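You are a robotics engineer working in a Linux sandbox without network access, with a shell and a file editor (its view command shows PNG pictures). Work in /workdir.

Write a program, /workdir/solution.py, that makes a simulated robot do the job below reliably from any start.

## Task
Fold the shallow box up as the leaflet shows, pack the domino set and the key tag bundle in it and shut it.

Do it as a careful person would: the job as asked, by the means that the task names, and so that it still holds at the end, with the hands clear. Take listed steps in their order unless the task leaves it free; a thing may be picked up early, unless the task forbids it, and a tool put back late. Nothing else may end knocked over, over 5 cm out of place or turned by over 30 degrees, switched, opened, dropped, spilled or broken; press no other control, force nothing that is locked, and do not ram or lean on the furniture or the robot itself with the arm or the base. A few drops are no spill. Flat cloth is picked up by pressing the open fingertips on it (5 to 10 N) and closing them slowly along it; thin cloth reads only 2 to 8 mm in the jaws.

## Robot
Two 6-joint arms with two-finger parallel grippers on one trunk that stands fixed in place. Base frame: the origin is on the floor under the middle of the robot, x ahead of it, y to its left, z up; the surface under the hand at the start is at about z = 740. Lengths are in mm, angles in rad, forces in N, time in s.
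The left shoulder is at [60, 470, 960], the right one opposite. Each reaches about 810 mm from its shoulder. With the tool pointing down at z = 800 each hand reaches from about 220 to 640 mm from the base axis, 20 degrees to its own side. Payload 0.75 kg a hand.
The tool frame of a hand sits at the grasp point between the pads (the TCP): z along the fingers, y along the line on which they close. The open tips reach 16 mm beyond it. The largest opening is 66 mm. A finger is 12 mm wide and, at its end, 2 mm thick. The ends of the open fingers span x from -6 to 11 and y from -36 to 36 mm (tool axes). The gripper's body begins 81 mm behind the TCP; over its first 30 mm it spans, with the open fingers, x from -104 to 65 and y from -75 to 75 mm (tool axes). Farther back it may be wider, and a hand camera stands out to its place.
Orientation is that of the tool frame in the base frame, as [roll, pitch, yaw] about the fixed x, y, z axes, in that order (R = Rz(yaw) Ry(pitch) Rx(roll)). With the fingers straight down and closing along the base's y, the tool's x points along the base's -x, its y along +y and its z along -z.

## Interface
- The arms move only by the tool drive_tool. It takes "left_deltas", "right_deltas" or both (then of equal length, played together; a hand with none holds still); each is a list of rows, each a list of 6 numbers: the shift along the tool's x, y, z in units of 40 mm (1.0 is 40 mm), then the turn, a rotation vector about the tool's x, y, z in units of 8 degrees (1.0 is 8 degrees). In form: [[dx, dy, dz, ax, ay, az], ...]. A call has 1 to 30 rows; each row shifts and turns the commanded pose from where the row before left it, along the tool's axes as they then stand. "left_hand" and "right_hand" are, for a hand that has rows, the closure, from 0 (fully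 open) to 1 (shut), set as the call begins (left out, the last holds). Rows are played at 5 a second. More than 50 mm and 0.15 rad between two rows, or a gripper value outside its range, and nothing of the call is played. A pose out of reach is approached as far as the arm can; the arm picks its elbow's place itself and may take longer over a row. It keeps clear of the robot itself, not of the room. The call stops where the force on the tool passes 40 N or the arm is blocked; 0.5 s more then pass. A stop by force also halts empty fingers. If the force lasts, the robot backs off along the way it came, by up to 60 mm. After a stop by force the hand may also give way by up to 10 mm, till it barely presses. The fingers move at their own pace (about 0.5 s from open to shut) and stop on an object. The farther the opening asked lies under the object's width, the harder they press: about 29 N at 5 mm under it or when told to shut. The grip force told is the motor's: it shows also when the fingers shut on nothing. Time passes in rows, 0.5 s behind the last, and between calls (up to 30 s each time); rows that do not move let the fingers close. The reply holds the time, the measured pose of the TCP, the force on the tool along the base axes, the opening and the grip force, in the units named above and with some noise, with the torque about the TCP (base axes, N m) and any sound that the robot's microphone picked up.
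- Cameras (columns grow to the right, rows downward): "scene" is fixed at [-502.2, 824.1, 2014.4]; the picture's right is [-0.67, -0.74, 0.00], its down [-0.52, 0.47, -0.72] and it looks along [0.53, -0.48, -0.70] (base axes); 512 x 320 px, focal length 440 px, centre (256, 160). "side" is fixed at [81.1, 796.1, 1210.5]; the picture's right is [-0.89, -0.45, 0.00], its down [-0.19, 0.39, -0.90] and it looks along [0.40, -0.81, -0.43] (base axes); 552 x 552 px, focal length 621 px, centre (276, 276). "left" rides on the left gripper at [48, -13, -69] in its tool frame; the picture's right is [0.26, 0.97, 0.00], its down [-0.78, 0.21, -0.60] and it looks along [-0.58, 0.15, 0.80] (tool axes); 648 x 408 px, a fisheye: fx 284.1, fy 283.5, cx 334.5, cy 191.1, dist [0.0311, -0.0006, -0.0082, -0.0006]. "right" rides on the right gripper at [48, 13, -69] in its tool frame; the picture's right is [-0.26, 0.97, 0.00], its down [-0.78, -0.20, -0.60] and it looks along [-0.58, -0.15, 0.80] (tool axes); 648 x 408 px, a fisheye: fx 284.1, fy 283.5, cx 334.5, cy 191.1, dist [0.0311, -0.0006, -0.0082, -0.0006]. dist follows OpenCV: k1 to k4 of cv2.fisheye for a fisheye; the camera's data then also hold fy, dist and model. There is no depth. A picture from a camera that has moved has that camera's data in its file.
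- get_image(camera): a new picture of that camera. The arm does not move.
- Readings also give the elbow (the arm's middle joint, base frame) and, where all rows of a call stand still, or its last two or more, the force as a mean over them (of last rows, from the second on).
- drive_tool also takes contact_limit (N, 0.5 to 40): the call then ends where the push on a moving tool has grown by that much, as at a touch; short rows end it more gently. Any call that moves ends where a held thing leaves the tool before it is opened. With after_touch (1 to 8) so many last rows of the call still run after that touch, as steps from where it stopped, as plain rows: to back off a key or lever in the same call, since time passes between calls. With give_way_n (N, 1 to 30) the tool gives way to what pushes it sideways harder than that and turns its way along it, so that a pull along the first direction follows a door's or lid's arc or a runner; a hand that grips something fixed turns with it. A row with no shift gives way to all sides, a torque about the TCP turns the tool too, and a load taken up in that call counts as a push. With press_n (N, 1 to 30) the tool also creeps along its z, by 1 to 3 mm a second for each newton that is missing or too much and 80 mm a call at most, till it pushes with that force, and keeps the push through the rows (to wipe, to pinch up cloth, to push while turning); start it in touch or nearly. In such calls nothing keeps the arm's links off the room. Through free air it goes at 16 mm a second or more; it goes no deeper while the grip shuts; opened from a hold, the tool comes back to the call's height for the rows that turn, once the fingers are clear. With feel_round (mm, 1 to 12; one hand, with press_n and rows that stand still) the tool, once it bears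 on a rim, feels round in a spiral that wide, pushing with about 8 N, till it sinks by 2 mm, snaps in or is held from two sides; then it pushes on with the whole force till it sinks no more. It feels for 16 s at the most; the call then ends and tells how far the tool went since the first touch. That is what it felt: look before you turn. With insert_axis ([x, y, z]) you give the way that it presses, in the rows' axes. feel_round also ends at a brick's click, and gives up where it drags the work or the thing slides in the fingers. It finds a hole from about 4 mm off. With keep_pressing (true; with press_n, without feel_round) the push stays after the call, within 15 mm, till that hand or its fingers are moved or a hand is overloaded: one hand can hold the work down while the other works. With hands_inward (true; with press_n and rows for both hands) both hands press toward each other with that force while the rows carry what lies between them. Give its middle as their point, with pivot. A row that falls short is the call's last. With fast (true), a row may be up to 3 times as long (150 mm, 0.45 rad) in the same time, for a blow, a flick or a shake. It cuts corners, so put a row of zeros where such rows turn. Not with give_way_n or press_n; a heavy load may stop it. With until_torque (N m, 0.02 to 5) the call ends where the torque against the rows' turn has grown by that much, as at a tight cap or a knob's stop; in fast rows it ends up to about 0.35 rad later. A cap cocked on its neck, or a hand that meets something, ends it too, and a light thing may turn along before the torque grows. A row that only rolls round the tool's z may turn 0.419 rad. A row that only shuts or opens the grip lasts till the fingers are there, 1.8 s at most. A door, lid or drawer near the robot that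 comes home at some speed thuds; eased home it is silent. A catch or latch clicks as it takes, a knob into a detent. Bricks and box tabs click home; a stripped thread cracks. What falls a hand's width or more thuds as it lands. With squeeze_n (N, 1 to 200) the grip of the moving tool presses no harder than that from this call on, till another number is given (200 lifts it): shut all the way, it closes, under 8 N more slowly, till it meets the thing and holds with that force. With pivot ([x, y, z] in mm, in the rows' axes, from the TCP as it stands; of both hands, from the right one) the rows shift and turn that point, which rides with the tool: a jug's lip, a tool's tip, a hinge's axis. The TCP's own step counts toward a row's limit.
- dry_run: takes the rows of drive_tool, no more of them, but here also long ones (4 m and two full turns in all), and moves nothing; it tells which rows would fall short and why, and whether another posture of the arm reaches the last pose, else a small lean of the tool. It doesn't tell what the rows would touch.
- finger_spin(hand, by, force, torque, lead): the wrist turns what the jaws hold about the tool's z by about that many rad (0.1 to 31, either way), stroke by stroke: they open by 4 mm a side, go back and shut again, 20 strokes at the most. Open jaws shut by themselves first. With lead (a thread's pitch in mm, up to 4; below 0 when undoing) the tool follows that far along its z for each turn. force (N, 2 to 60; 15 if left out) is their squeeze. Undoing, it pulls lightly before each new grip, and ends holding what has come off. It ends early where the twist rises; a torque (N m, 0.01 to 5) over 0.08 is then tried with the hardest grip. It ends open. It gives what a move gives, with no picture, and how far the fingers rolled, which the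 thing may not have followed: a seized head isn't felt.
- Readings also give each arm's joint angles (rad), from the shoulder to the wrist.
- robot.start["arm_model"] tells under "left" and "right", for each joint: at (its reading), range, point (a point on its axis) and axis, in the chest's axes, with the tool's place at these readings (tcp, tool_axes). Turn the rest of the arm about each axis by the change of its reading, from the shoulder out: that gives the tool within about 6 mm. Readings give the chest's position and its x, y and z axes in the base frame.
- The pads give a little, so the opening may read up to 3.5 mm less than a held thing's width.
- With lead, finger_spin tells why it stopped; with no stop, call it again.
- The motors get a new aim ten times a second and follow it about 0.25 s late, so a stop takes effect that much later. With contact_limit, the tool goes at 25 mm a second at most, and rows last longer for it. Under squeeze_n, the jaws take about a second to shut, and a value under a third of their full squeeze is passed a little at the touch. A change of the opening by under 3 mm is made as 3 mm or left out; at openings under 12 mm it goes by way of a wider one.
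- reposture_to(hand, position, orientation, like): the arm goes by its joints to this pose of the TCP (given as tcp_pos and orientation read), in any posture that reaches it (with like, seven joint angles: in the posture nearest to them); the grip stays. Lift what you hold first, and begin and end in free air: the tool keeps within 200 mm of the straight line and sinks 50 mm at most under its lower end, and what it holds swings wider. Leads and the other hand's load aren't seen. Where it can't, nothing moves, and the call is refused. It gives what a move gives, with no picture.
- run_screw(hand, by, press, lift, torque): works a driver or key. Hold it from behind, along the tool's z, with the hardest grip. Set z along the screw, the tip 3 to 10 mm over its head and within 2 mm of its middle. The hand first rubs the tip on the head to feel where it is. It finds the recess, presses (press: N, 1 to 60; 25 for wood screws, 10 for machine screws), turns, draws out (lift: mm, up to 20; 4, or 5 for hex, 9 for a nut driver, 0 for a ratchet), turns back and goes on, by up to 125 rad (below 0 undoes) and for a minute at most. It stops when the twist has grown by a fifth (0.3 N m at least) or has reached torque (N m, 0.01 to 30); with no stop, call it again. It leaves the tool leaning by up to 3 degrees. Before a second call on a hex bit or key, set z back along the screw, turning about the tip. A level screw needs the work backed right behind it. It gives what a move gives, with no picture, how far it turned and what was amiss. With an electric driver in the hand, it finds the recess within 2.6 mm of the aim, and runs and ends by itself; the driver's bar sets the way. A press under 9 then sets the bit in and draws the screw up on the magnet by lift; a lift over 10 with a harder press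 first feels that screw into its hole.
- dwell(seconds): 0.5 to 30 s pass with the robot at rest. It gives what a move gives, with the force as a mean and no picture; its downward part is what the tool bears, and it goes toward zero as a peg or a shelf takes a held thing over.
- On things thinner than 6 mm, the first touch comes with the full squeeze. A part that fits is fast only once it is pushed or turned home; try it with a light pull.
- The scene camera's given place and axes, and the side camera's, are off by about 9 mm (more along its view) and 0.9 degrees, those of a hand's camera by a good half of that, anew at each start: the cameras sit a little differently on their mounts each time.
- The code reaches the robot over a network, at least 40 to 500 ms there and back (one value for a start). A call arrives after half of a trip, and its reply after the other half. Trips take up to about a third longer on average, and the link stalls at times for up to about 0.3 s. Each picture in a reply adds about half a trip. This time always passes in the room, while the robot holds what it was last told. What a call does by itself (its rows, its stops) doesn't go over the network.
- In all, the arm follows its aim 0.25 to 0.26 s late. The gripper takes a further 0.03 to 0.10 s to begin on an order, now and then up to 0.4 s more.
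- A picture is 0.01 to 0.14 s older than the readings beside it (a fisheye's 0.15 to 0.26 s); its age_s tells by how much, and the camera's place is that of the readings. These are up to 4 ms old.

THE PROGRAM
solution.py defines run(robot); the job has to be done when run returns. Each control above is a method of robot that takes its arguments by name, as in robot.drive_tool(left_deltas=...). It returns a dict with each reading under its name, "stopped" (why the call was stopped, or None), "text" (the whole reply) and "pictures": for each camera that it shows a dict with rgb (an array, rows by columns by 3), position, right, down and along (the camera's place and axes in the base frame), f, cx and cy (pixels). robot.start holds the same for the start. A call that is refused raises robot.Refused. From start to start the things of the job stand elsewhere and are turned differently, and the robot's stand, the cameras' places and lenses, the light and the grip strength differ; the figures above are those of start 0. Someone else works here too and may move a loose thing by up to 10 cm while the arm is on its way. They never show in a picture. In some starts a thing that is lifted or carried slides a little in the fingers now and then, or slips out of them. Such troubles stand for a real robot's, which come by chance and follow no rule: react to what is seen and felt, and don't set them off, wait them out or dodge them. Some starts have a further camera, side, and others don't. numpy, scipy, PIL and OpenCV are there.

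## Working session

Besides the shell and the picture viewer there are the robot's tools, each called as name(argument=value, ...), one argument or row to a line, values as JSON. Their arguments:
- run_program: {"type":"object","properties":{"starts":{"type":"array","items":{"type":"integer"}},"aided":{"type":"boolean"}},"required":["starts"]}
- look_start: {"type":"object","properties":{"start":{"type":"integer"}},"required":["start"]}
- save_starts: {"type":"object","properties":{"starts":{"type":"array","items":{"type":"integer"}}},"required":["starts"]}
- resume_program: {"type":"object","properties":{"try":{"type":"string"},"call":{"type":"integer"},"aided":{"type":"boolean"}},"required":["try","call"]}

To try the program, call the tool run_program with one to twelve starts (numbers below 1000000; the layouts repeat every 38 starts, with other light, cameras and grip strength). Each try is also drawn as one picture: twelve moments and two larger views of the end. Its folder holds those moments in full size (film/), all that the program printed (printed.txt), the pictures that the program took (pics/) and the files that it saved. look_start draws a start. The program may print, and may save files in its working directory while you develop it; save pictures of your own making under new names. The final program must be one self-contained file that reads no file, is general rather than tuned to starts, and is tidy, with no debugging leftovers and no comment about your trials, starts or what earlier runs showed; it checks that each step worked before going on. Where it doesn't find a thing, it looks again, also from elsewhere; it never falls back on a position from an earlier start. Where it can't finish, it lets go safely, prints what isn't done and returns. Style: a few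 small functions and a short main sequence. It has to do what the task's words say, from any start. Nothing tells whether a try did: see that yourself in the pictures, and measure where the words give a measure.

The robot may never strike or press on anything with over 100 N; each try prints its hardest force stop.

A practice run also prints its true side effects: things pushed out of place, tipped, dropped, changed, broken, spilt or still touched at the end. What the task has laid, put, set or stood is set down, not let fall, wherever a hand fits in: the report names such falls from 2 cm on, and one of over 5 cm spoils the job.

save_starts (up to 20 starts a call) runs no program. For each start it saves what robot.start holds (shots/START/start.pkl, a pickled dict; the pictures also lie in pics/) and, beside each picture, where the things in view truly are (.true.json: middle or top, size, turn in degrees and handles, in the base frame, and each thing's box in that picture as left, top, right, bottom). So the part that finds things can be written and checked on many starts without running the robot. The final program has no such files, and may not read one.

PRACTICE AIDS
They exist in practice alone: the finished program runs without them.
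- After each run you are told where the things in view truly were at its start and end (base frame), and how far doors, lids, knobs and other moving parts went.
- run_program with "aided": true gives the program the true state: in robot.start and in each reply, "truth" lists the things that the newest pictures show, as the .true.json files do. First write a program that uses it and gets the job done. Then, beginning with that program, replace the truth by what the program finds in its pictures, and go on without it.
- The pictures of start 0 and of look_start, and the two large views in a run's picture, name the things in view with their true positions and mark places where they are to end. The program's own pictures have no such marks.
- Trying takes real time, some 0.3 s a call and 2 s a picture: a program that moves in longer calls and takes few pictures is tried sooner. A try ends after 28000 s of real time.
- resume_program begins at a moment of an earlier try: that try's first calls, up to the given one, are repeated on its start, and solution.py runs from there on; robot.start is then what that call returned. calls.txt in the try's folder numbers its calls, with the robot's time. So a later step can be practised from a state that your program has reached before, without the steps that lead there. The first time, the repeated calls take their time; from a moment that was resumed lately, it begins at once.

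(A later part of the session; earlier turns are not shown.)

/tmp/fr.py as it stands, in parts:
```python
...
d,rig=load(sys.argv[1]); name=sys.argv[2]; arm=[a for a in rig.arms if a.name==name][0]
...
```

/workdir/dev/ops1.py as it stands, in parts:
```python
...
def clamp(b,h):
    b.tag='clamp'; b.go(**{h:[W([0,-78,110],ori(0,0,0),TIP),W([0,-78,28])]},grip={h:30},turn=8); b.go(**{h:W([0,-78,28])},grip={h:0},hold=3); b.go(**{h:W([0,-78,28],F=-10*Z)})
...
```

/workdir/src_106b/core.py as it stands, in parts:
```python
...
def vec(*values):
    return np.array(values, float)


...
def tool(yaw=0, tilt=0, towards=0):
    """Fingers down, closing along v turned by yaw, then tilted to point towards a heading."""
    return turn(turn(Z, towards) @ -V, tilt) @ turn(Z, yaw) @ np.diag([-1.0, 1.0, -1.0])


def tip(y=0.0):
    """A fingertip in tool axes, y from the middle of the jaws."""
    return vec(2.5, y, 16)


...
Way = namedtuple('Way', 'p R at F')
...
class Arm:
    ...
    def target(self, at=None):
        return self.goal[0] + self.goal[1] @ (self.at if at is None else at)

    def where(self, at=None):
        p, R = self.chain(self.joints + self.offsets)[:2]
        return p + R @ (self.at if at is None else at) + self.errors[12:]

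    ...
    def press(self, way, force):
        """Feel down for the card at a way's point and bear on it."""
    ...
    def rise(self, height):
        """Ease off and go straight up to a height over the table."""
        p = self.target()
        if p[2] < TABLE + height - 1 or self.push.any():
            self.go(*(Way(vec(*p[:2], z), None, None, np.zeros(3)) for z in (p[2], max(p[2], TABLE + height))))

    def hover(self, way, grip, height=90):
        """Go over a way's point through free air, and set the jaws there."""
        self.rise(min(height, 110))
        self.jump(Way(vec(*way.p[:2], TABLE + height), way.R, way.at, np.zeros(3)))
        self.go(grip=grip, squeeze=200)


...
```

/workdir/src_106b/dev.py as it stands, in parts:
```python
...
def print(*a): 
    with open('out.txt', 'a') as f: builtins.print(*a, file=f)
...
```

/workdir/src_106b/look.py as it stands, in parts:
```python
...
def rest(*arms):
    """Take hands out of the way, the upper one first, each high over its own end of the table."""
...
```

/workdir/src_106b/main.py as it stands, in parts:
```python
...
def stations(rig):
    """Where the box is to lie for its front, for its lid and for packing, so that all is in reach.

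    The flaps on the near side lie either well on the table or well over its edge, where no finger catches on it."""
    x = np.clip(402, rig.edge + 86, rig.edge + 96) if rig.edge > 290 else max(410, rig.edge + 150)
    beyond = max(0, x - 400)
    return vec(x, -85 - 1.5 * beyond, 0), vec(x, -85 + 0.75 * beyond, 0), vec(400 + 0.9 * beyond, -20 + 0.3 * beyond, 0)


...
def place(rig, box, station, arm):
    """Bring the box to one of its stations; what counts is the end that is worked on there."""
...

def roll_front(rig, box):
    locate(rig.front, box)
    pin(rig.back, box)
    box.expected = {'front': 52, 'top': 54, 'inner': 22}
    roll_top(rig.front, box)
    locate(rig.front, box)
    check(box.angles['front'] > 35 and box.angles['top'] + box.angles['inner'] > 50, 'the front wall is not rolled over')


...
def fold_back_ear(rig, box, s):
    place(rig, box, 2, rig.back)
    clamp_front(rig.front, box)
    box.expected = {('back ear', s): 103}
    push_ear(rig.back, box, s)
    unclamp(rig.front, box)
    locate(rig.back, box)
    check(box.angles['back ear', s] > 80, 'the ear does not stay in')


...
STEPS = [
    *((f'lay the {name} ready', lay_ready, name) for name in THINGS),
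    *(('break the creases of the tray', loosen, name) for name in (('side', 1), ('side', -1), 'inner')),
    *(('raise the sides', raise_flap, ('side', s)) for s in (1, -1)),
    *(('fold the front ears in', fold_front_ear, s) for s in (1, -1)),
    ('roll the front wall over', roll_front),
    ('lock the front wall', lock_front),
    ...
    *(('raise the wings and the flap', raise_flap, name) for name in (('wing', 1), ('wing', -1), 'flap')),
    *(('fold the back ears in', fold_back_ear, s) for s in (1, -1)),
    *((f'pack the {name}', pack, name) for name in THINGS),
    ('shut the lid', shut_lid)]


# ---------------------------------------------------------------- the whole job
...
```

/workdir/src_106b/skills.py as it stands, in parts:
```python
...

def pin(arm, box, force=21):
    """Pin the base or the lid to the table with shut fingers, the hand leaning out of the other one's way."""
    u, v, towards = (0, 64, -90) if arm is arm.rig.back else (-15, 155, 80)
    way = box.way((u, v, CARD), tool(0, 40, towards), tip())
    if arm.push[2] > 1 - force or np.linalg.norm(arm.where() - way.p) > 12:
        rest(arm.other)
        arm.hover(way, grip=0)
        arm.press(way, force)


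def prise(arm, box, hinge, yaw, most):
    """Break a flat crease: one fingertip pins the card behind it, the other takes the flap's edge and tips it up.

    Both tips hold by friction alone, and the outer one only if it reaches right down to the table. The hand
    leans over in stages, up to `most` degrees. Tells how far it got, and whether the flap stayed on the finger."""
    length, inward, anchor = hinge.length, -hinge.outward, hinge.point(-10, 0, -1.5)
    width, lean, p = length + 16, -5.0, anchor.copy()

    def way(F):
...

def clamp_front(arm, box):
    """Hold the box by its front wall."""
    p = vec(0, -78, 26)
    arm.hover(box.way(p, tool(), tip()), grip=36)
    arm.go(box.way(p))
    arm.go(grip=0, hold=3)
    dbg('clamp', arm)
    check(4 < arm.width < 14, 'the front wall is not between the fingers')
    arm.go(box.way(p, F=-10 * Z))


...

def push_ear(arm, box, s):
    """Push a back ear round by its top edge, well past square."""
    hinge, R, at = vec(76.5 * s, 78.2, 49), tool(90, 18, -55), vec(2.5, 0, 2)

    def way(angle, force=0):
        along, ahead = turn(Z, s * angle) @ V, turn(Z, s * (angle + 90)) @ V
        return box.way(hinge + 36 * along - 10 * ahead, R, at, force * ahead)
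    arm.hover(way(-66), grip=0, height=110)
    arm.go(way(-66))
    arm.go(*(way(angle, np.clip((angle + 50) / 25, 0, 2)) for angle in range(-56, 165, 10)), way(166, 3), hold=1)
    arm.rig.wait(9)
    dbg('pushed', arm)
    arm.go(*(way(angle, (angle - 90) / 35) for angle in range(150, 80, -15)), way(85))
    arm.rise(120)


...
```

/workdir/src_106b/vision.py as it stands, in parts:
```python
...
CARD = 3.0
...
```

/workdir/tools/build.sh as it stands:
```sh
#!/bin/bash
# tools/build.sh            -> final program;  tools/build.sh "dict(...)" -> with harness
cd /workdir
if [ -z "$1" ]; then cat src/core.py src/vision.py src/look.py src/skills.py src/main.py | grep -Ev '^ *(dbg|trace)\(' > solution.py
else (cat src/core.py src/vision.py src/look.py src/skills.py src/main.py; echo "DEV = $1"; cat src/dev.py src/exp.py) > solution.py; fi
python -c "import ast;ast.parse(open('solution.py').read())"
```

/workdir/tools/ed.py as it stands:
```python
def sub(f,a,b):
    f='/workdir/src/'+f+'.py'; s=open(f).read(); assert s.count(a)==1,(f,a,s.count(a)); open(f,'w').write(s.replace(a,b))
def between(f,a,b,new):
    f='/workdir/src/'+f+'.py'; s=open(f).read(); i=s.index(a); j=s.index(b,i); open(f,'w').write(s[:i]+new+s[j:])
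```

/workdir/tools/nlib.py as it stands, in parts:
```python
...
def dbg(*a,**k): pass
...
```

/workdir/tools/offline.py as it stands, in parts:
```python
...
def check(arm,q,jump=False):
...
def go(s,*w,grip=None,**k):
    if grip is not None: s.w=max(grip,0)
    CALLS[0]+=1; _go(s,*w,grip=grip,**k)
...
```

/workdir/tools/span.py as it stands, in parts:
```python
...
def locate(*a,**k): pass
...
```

```bash
cd /workdir; ls tools; ls start0/pics
```

```text
brief.sh
build.sh
calib1.py
calib2.py
calib3.py
calib4.py
colour.py
colour2.py
ed.py
extent.py
fitbody.py
fr.py
geom.py
lean.py
locks.sh
locs.py
ls_starts.py
nlib.py
offfind.py
offline.py
out.sh
peek.py
plot.py
prises.py
prises2.py
retries.sh
sag.py
sheet.py
span.py
templ.py
templ2.py
tips.py
tipzoom.py
topview.py
trace.py
000_left.json
000_left.png
000_right.json
000_right.png
000_scene.json
000_scene.png
000_side.json
000_side.png
```

```bash
cd /workdir; ls v | head -80; ls pics | head; ls runs | tail -30
```

```text
058_start12.png
058_start30.png
M0.pkl
M18.pkl
M25.pkl
a.png
b.png
cal.pkl
cal3.pkl
cal4.pkl
left0.png
left20.png
scene0.png
105_start2031
105_start2032
105_start2033
105_start2034
105_start2035
105_start2036
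106_start2036
106_start2037
106_start2038
106_start2039
106_start2040
106_start2041
106_start2042
106_start2043
106_start2044
106_start2045
106_start2046
106_start2048
107_start3003
107_start3106
107_start3209
107_start3312
107_start3415
107_start3518
107_start3621
107_start3724
107_start3827
107_start3930
107_start4033
107_start4136
```

```bash
cd /workdir; ls runs/107_start3003 runs/107_start3003/pics | head -40; cat tools/nlib.py; ls dev | head -80
```

```text
runs/107_start3003:
calls.txt
film
film.png
pics
printed.txt
solution.py

runs/107_start3003/pics:
000_left.json
000_left.png
000_right.json
000_right.png
000_scene.json
000_scene.png
000_side.json
000_side.png
008_right.json
008_right.png
013_right.json
013_right.png
017_right.json
017_right.png
020_right.json
020_right.png
024_right.json
024_right.png
027_right.json
027_right.png
031_right.json
031_right.png
035_right.json
035_right.png
038_right.json
038_right.png
042_right.json
042_right.png
045_right.json
045_right.png
050_right.json
# offline access to the new program and its logs
import pickle, numpy as np, cv2, sys
src=''.join(open(f'/workdir/src/{n}.py').read() for n in ('core','vision','look','skills','main'))
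exec(compile(src,'prog','exec'))
np.set_printoptions(suppress=True, linewidth=220, precision=2)
def dbg(*a,**k): pass
trace=dbg; I=lambda v:str(np.round(v).astype(int).tolist()).replace(' ','')
class FakeRobot:
    class Refused(Exception): pass
    def __init__(s,start): s.start=start
def load(run):
    d=pickle.load(open(f'/workdir/runs/{run}/log.pkl','rb')); rig=Rig(FakeRobot(d['start'])); rig.face(d['mirror'][1]); return d,rig
def views(d,rig):
    out=[]; last=d['start']
    for e in d['log']:
        if e['f']!='get_image': last=e['r']; continue
        if e['cam'] in('left','right'):
            arm=[a for a in rig.arms if a.name==e['cam']][0]
            v=View(arm,np.delete(last[arm.name+'_joint angles'],2),e['pic']); v.n=e['n']; v.e=e; out.append(v)
    return out
def project(v,P,camera=None):
    (eye,axes),lens=camera or v.camera,v.lens
    x,y,z=np.moveaxis((P-eye)@axes,-1,0); r=np.hypot(x,y)+1e-9; a=np.minimum(np.arctan2(r,z),1.4); s=a*np.polyval([*lens['dist'][::-1],1],a**2)/r
    return np.stack([lens['f']*x*s+lens['cx'],lens['fy']*y*s+lens['cy']],-1)
def draw(v,box=None,camera=None,text=''):
    im=np.ascontiguousarray(v.lens['rgb'][...,::-1]).copy()
    if box is not None:
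        for p in project(v,box.edges()[0][:,1],camera): cv2.circle(im,(int(p[0]*8),int(p[1]*8)),6,(0,0,255),-1,cv2.LINE_AA,3)
    cv2.putText(im,f'{v.n} {text}',(5,22),0,.7,(255,255,255),2); return im
def sheet(ims,path,cols=3,scale=1):
    ims=[cv2.resize(i,(int(648*scale),int(408*scale))) for i in ims]
    while len(ims)%cols: ims.append(ims[0]*0)
    cv2.imwrite(path,np.vstack([np.hstack(ims[i:i+cols]) for i in range(0,len(ims),cols)]))
cam.py
e1.py
e10.py
e11.py
e12.py
e13.py
e14.py
e15.py
e16.py
e17.py
e18.py
e19.py
e2.py
e20.py
e21.py
e22.py
e23.py
e24.py
e25.py
e26.py
e27.py
e28.py
e29.py
e3.py
e30.py
e31.py
e32.py
e33.py
e34.py
e35.py
e4.py
e5.py
e6.py
e7.py
e8.py
e9.py
exp_lock.py
exp_prise.py
kin.py
lib0.py
lib1.py
lib2.py
ops1.py
solution_107.py
```

View /workdir/start0/pics/000_side.png

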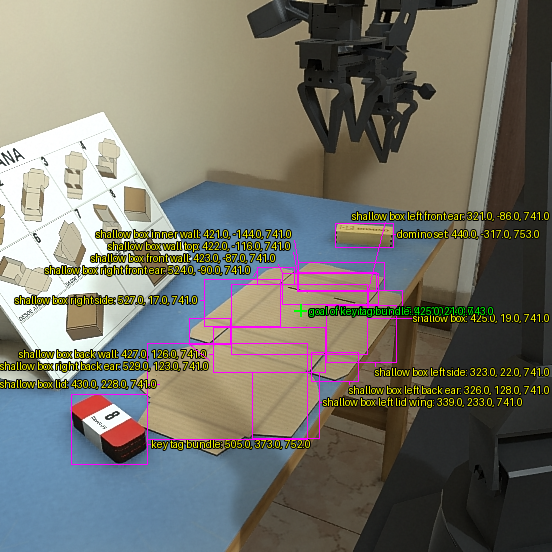

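```bash
cd /workdir; ls -d runs/0* | head -20; grep -il leaflet dev/*.py tools/*.py | head; ls v | head -5; ls v | wc -l
```

```text
runs/003_start0
runs/004_start0
runs/005_start0
runs/006_start0
runs/006_start3
runs/007_start0
runs/008_start0
runs/009_start0
runs/010_start0
runs/011_start0
runs/012_start0
runs/013_start0
runs/014_start0
runs/015_start0
runs/016_start0
runs/017_start0
runs/018_start0
runs/019_start0
runs/020_start0
runs/021_start0
dev/lib2.py
tools/offline.py
058_start12.png
058_start30.png
M0.pkl
M18.pkl
M25.pkl
13
```

```bash
cd /workdir; cat > /tmp/e1.py <<'EOF'
exec(open('tools/ed.py').read())
between('skills','def pin(arm','def prise(', '''def pin(arm, box, force=21):
    """Pin the base to the table with the back hand's shut fingers, leaning out of the other hand's way."""
    way = box.way((0, 64, CARD), tool(0, 40, -90), tip())
    if arm.push[2] > 1 - force or np.linalg.norm(arm.where() - way.p) > 12:
        rest(arm.other)
        arm.hover(way, grip=0)
        arm.press(way, force)


''')
between('skills','def clamp_front(','def push_ear(', '''def clamp(arm, box, s=0):
    """Hold the box by one of its sides, else by its front wall."""
    p, R, least, most = (vec(76.5 * s, -25, 26), tool(-90, 35, 90), 1, 6) if s else (vec(0, -78, 26), tool(), 4, 14)
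    arm.hover(box.way(p, R, tip()), grip=36)
    arm.go(box.way(p))
    arm.go(grip=0, hold=3)
    dbg('clamp', arm)
    check(least < arm.width < most, 'the wall is not between the fingers')
    arm.go(box.way(p, F=-10 * Z))


def unclamp(arm):
    arm.go(Way(arm.target() + 2 * Z, None, None, np.zeros(3)), grip=30, hold=2)
    arm.rise(90)


''')
sub('skills','    unclamp(rig.front, box)\n','    unclamp(rig.front)\n')
sub('main','''    place(rig, box, 2, rig.back)
    clamp_front(rig.front, box)
    box.expected = {('back ear', s): 103}
    push_ear(rig.back, box, s)
    unclamp(rig.front, box)
''','''    place(rig, box, 2, rig.back)
    clamp(rig.front, box, s)
    box.expected = {('side', s): 90, ('back ear', s): 103}
    push_ear(rig.back, box, s)
    unclamp(rig.front)
''')
sub('main','clamp_front(rig.front, box)','clamp(rig.front, box)')
sub('main','''def roll_front(rig, box):
    locate(rig.front, box)
''','''def roll_front(rig, box):
    place(rig, box, 0, rig.front)
''')
sub('main','''    return vec(x, -85 - 1.5 * beyond, 0), vec(x, -85 + 0.75 * beyond, 0), vec(400 + 0.9 * beyond, -20 + 0.3 * beyond, 0)
''','''    return vec(x, -85 - 1.5 * beyond, 0), vec(x, -20 + 0.3 * beyond, 0), vec(400 + 0.9 * beyond, -20 + 0.3 * beyond, 0)
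''')
between('main',"    ('roll the front wall over', roll_front),","    *((f'pack the {name}'",'''    *(('fold the back ears in', fold_back_ear, s) for s in (1, -1)),
    *(('break the creases of the lid', loosen, name) for name in (('wing', 1), ('wing', -1), 'flap')),
    ('roll the front wall over', roll_front),
    ('lock the front wall', lock_front),
''')
EOF
python /tmp/e1.py; cat tools/offline.py; cat src/exp.py; cat tools/span.py | head -50; cat tools/out.sh tools/sheet.py tools/fr.py
```

```text
# kinematic dry run of the steps: reach, joint limits, plate, hands, sink of jumps
exec(open('/workdir/tools/nlib.py').read())
from scipy.spatial import cKDTree
_n=np.linspace(0,1,7); _G=np.array([(a,b,c) for a in _n for b in _n for c in _n if (a in(0,1))+(b in(0,1))+(c in(0,1))>=1])
def _box(*r): r=np.array(r,float); return r[:,0]+_G*(r[:,1]-r[:,0])
def hull(arm,w):
    f=_G[:,2:]; fin=_box((-6,11),(0,2),(16,16))*f+(1-f)*_box((-22,23),(0,33),(-64,-64)); fin=np.r_[fin,_box((-20,20),(0,33),(-83,-64))[::3]]+[0,w/2,0]
    return dict(fin=np.r_[fin,fin*[1,-1,1]],rail=np.r_[_box((-20,16),(-75,0),(-100,-81)),_box((-20,16),(0,75),(-100,-81))],d405=_box((-107,-30),(-21,21),(-123,-95)),fish=_box((25,63),vec(-10,10)-13*arm.side,(-90,-62)),motor=_box((-25,30),(-28,28),(-215,-100)))
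def body(arm,q):
    t,R,o,_=arm.chain(q); P={k:t+v@R.T for k,v in hull(arm,arm.w).items()}
    P['arm']=np.concatenate([np.linspace(o[2],o[3],25)+d*25 for d in np.r_[np.eye(3),-np.eye(3)]]); return P
WORST={}; TAG=['']; LOW=[]
def note(k,d,lim,x=''):
    import inspect
    if d<lim:
        fn=[f.function for f in inspect.stack() if f.filename=='prog' and f.function not in('go','jump','command','<listcomp>','plan','press','bear','rise','hover','look_from')][0]
        k=(TAG[0],fn,k)
        if d<WORST.get(k,(1e9,))[0]: WORST[k]=(round(float(d),2 if abs(d)<1 else 0),x)
def check(arm,q,jump=False):
    o=[a for a in arm.rig.arms if a is not arm][0]; P=body(arm,q); Q=body(o,o.q); h=arm.name[0]; arm.q=q
    note(h+' reach',606-np.linalg.norm(np.subtract(*arm.chain(q)[2][[3,0]])),8); note(h+' joint',min((q-LOWEST).min(),(HIGHEST-q).min()),.07,q.round(1))
    if not jump: note(h+' wrist',abs(q[4]),.2)
    for k,X in P.items():
        note(h+' plate',np.maximum(X[:,0]-182,X[:,2]-834).min(),10,k); note(h+' leaflet',(arm.rig.edge+360+.4*(X[:,2]-740)-X[:,0]).min(),0,k)
        if k!='fin': note(h+' table',X[:,2].min()-743,8,k)
        elif jump: note(h+' sink',X[:,2].min()-740,70)
    if np.linalg.norm(P['rail'][0]-Q['rail'][0])<450:
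        for k,X in P.items():
            T=cKDTree(X)
            for k2,Y in Q.items(): note('hands',T.query(Y,distance_upper_bound=30)[0].min(),15,k+'-'+k2)
_cmd,_jump,_go=Arm.command,Arm.jump,Arm.go
def command(s,point,R,push):
    r=_cmd(s,point,R,push); s.k=getattr(s,'k',0)+1; q=s.solve(point-R@s.at,R)
    if s.k%2: check(s,q)
    qc=s.aim+s.sag(q)+s.slack*FRICTION; note(s.name[0]+' cmdjoint',min((qc-LOWEST).min(),(HIGHEST-qc).min()),.05,qc.round(1)); note(s.name[0]+' cmdreach',qc[2]-ELBOW_BEND,.2)
    s.q=q; return r
def jump(s,way):
    q0=s.q; _jump(s,way); q1=s.aim
    for f in np.linspace(0,1,9): check(s,q0+f*(q1-q0),True)
def go(s,*w,grip=None,**k):
    if grip is not None: s.w=max(grip,0)
    CALLS[0]+=1; _go(s,*w,grip=grip,**k)
CALLS=[0]
_where=Arm.where
Arm.command,Arm.jump,Arm.go=command,jump,go; Rig.play=lambda s,*a:None
Arm.joints=property(lambda s:s.q if hasattr(s,'q') else np.delete(s.rig.reading[s.name+'_joint angles'],2)); Arm.width=property(lambda s:s.w or 43); Arm.torque=property(lambda s:np.zeros(3)); Arm.force=property(lambda s:-Z)
Rig.call=lambda s,*a,**k:None
class View:
    take=staticmethod(lambda arm:View())
    fit=lambda *a,**k:True; scan=search=lambda *a,**k:None
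    def find(s,name,*a): return THERE[name],True
start=pickle.load(open('/workdir/shots/0/start.pkl','rb'))
def trial(edge,pose,things,steps=None,off=(0,0,0)):
    global THERE
    WORST.clear(); rig=Rig(FakeRobot(start)); rig.edge=edge; THERE={n:Frame(*p) for n,p in zip(THINGS,things)}; rig.things=dict(THERE)
    for a in rig.arms: a.q=a.joints; a.w=0
    TAG[0]='x'; [rest(a) for a in rig.arms]; WORST.clear(); box=Box(*pose)
    for st in steps or STEPS[1:]:
        TAG[0]=st.__name__
        try: st(rig,box)
        except Failed as e: print('FAILED',st.__name__,e)
        if st is place_blank: box.pose=box.pose+off
    print('edge',edge,off,'calls',CALLS[0]); CALLS[0]=0
    for k,v in WORST.items(): print('  ',*k,*v)
def layouts():
    import geom
    for st in range(38):
        b=geom.truth(st)['shallow box']; p=vec(*b['centre'][:2],(b['yaw']+180)%360-180)
        if abs(p[2])>90: p=vec(p[0],-p[1],(360-p[2])%360-180)
        yield st,p
if __name__=='__main__':
    sys.path.insert(0,'tools')
    for st,p in layouts():
        xs=Box(*p).edges()[0][...,0]
        for edge in (256,304,354):
            if xs.min()<edge-25 or xs.max()>edge+375: continue
            WORST.clear(); rig=Rig(FakeRobot(start)); rig.edge=edge
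            for a in rig.arms: a.q=a.joints; a.w=0
            [rest(a) for a in rig.arms]; WORST.clear()
            try: drag(rig,Box(*p),stations(rig)[0])
            except Failed as e: print(st,p,edge,'FAILED',e)
            if WORST: print(st,p,edge,int(xs.min()),{k[2]:v[0] for k,v in WORST.items()})

def experiment(rig, box):
    pass
exec(open('/workdir/tools/offline.py').read().split("if __name__")[0])
def check(arm,q,jump=False):
    arm.q=q
    if not jump and (606-np.linalg.norm(np.subtract(*arm.chain(q)[2][[3,0]]))<5 or min((q-LOWEST).min(),(HIGHEST-q).min())<.035): raise Failed('margin')
def note(k,d,lim,x=''):
    if 'cmdjoint' in k and d<.015: raise Failed('cmd')
def locate(*a,**k): pass
def span(name,fn,x,ys):
    ok=[]
    for y in ys:
        rig=Rig(FakeRobot(start)); rig.edge=x-96
        for a in rig.arms: a.q=a.joints; a.w=0
        try: [rest(a) for a in rig.arms]; fn(rig,Box(x,y,0)); ok.append(y)
        except Failed: pass
    return f'{name} {ok[0]}..{ok[-1]}' if ok else name+' none'
ops={'priseF':break_front_creases,'holdL':lambda r,b:hold_down(r.back,b,0,64,-90),'side':lambda r,b:sweep(r.front,b,Hinge(76.5,-58,U,49.8),0,163,0),'ear':lambda r,b:twist_ear(r.front,b,1),
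 'priseL':break_lid_creases,'holdR':lambda r,b:hold_down(r.front,b,-15,155,80),'wing':lambda r,b:sweep(r.back,b,Hinge(72,245,U,41.3),0,163,0),'bear':lambda r,b:push_ear(r.back,b,1),'clamp':lambda r,b:clamp_front(r.front,b),
 'packR':lambda r,b:(r.front.hover(b.way((0,-24,0),tool(),tip()),0),put_down(r.front,Frame(*b.world(-24*V)[:2]),tool(),3)),'packL':lambda r,b:(r.back.hover(b.way((0,34,0),tool(),tip()),0),put_down(r.back,Frame(*b.world(34*V)[:2]),tool(),3))}
for x in (402,435,450): print(x,*[span(n,f,x,range(-220,60,10)) for n,f in ops.items()],sep=' | ')
#!/bin/bash
# tools/out.sh NNN [from-pattern] [to-pattern]
for d in /workdir/runs/$1_start*; do echo "#### ${d##*/}"; sed -n "/${2:-.}/,/${3:-^real}/p" $d/out.txt | cut -c1-250 | sed 's/ | d\[[^]]*\]//; s/ \+/ /g'; done
import sys,pickle,glob,numpy as np
from PIL import Image, ImageDraw
def sheet(run,sel=None,nc=3,w=520,out='v/a.png',crop=None,cams=None):
    d=sorted(glob.glob(f'runs/{run}*'))[-1]; L=pickle.load(open(d+'/log.pkl','rb'))
    P=[l for l in L if 'pic' in l and (sel is None or l['n'] in sel) and (cams is None or l['cam'] in cams)]
    h=w*408//648; im=Image.new('RGB',(w*nc,h*-(-len(P)//nc)))
    for i,l in enumerate(P):
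        a=Image.fromarray(l['pic']['rgb'])
        if l['cam'] in('left','right'): a=a.rotate(180)
        elif l['cam']=='side': a=a.crop(crop or (90,170,490,422))
        a=a.resize((w,h),Image.LANCZOS); ImageDraw.Draw(a).text((3,3),f"{l['n']} {l['tag']}",fill='yellow',font_size=14); im.paste(a,(w*(i%nc),h*(i//nc)))
    im.save(out)
if __name__=='__main__': sheet(sys.argv[1],**eval('dict('+' '.join(sys.argv[2:])+')'))
exec(open('/workdir/tools/nlib.py').read())
for run in sys.argv[1:]:
  d,rig=load(run)
  for arm in rig.arms:
    rows=[]
    for e in d['log']:
        if e['f']!='drive_tool' or e['r']['stopped']: continue
        rig.reading=e['r']; s=e['arms'][arm.name]; arm.errors=s['errors']; arm.at=s['at']; q=arm.joints+arm.offsets
        p,R,pts,ax=arm.chain(q); tau=-(np.cross(ax,p-pts)@arm.force+ax@arm.torque)/1000
        r=np.r_[(s['aim']-q)*1000,s['slack'],tau,np.linalg.norm(s['push']),np.linalg.norm((p-arm.shoulder)[:2])]
        if not rows or abs(rows[-1][6:12]-r[6:12]).max()>0 or abs(rows[-1][:6]-r[:6]).max()>1: rows.append(r)
    A=np.array(rows)
    for j in (1,2):
        for nm,m in (('free',(A[:,18]==0)&(abs(A[:,6+j])>.9)),('push',A[:,18]>5)):
            if m.sum()<6: continue
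            X=np.c_[np.ones(m.sum()),A[m,6+j],(A[m,19]-480)/100]
            if nm=='push': X=np.c_[X,A[m,j]]; y=A[m,12+j]
            else: y=A[m,j]
            c=np.linalg.lstsq(X,y,rcond=None)[0]; print(run,arm.name,j,nm,m.sum(),c.round(2),np.std(y-X@c).round(1))
```

```bash
cd /workdir; tools/build.sh "dict(stop=16, tries=8)"; python - <<'EOF'
exec(open('/workdir/tools/nlib.py').read())
for i,s in enumerate(STEPS): print(i,s[0],s[2:])
EOF
grep -h '^edge' runs/106*/out.txt runs/105*/out.txt | head -30; ls -d runs/106* runs/105*
```

```text
0 lay the domino set ready ('domino set',)
1 lay the key tag bundle ready ('key tag bundle',)
2 break the creases of the tray (('side', 1),)
3 break the creases of the tray (('side', -1),)
4 break the creases of the tray ('inner',)
5 raise the sides (('side', 1),)
6 raise the sides (('side', -1),)
7 fold the front ears in (1,)
8 fold the front ears in (-1,)
9 fold the back ears in (1,)
10 fold the back ears in (-1,)
11 break the creases of the lid (('wing', 1),)
12 break the creases of the lid (('wing', -1),)
13 break the creases of the lid ('flap',)
14 roll the front wall over ()
15 lock the front wall ()
16 pack the domino set ('domino set',)
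17 pack the key tag bundle ('key tag bundle',)
18 shut the lid ()
edge 356.0 flip 1.0
edge 260.0 flip 1.0
edge 260.0 flip -1.0
edge 308.0 flip 1.0
edge 260.0 flip 1.0
edge 304.0 flip 1.0
edge 264.0 flip 1.0
edge 308.0 flip -1.0
edge 264.0 flip 1.0
edge 308.0 flip 1.0
edge 308.0 flip 1.0
edge 360.0 flip -1.0
edge 256.0 flip 1.0
edge 316.0 flip -1.0
edge 304.0 flip 1.0
edge 208.0 flip 1.0
edge 312.0 flip 1.0
edge 352.0 flip 1.0
edge 260.0 flip 1.0
edge 268.0 flip 1.0
edge 208.0 flip 1.0
edge 316.0 flip 1.0
edge 256.0 flip 1.0
edge 356.0 flip 1.0
runs/105_start2025
runs/105_start2026
runs/105_start2027
runs/105_start2028
runs/105_start2029
runs/105_start2030
runs/105_start2031
runs/105_start2032
runs/105_start2033
runs/105_start2034
runs/105_start2035
runs/105_start2036
runs/106_start2036
runs/106_start2037
runs/106_start2038
runs/106_start2039
runs/106_start2040
runs/106_start2041
runs/106_start2042
runs/106_start2043
runs/106_start2044
runs/106_start2045
runs/106_start2046
runs/106_start2048
```

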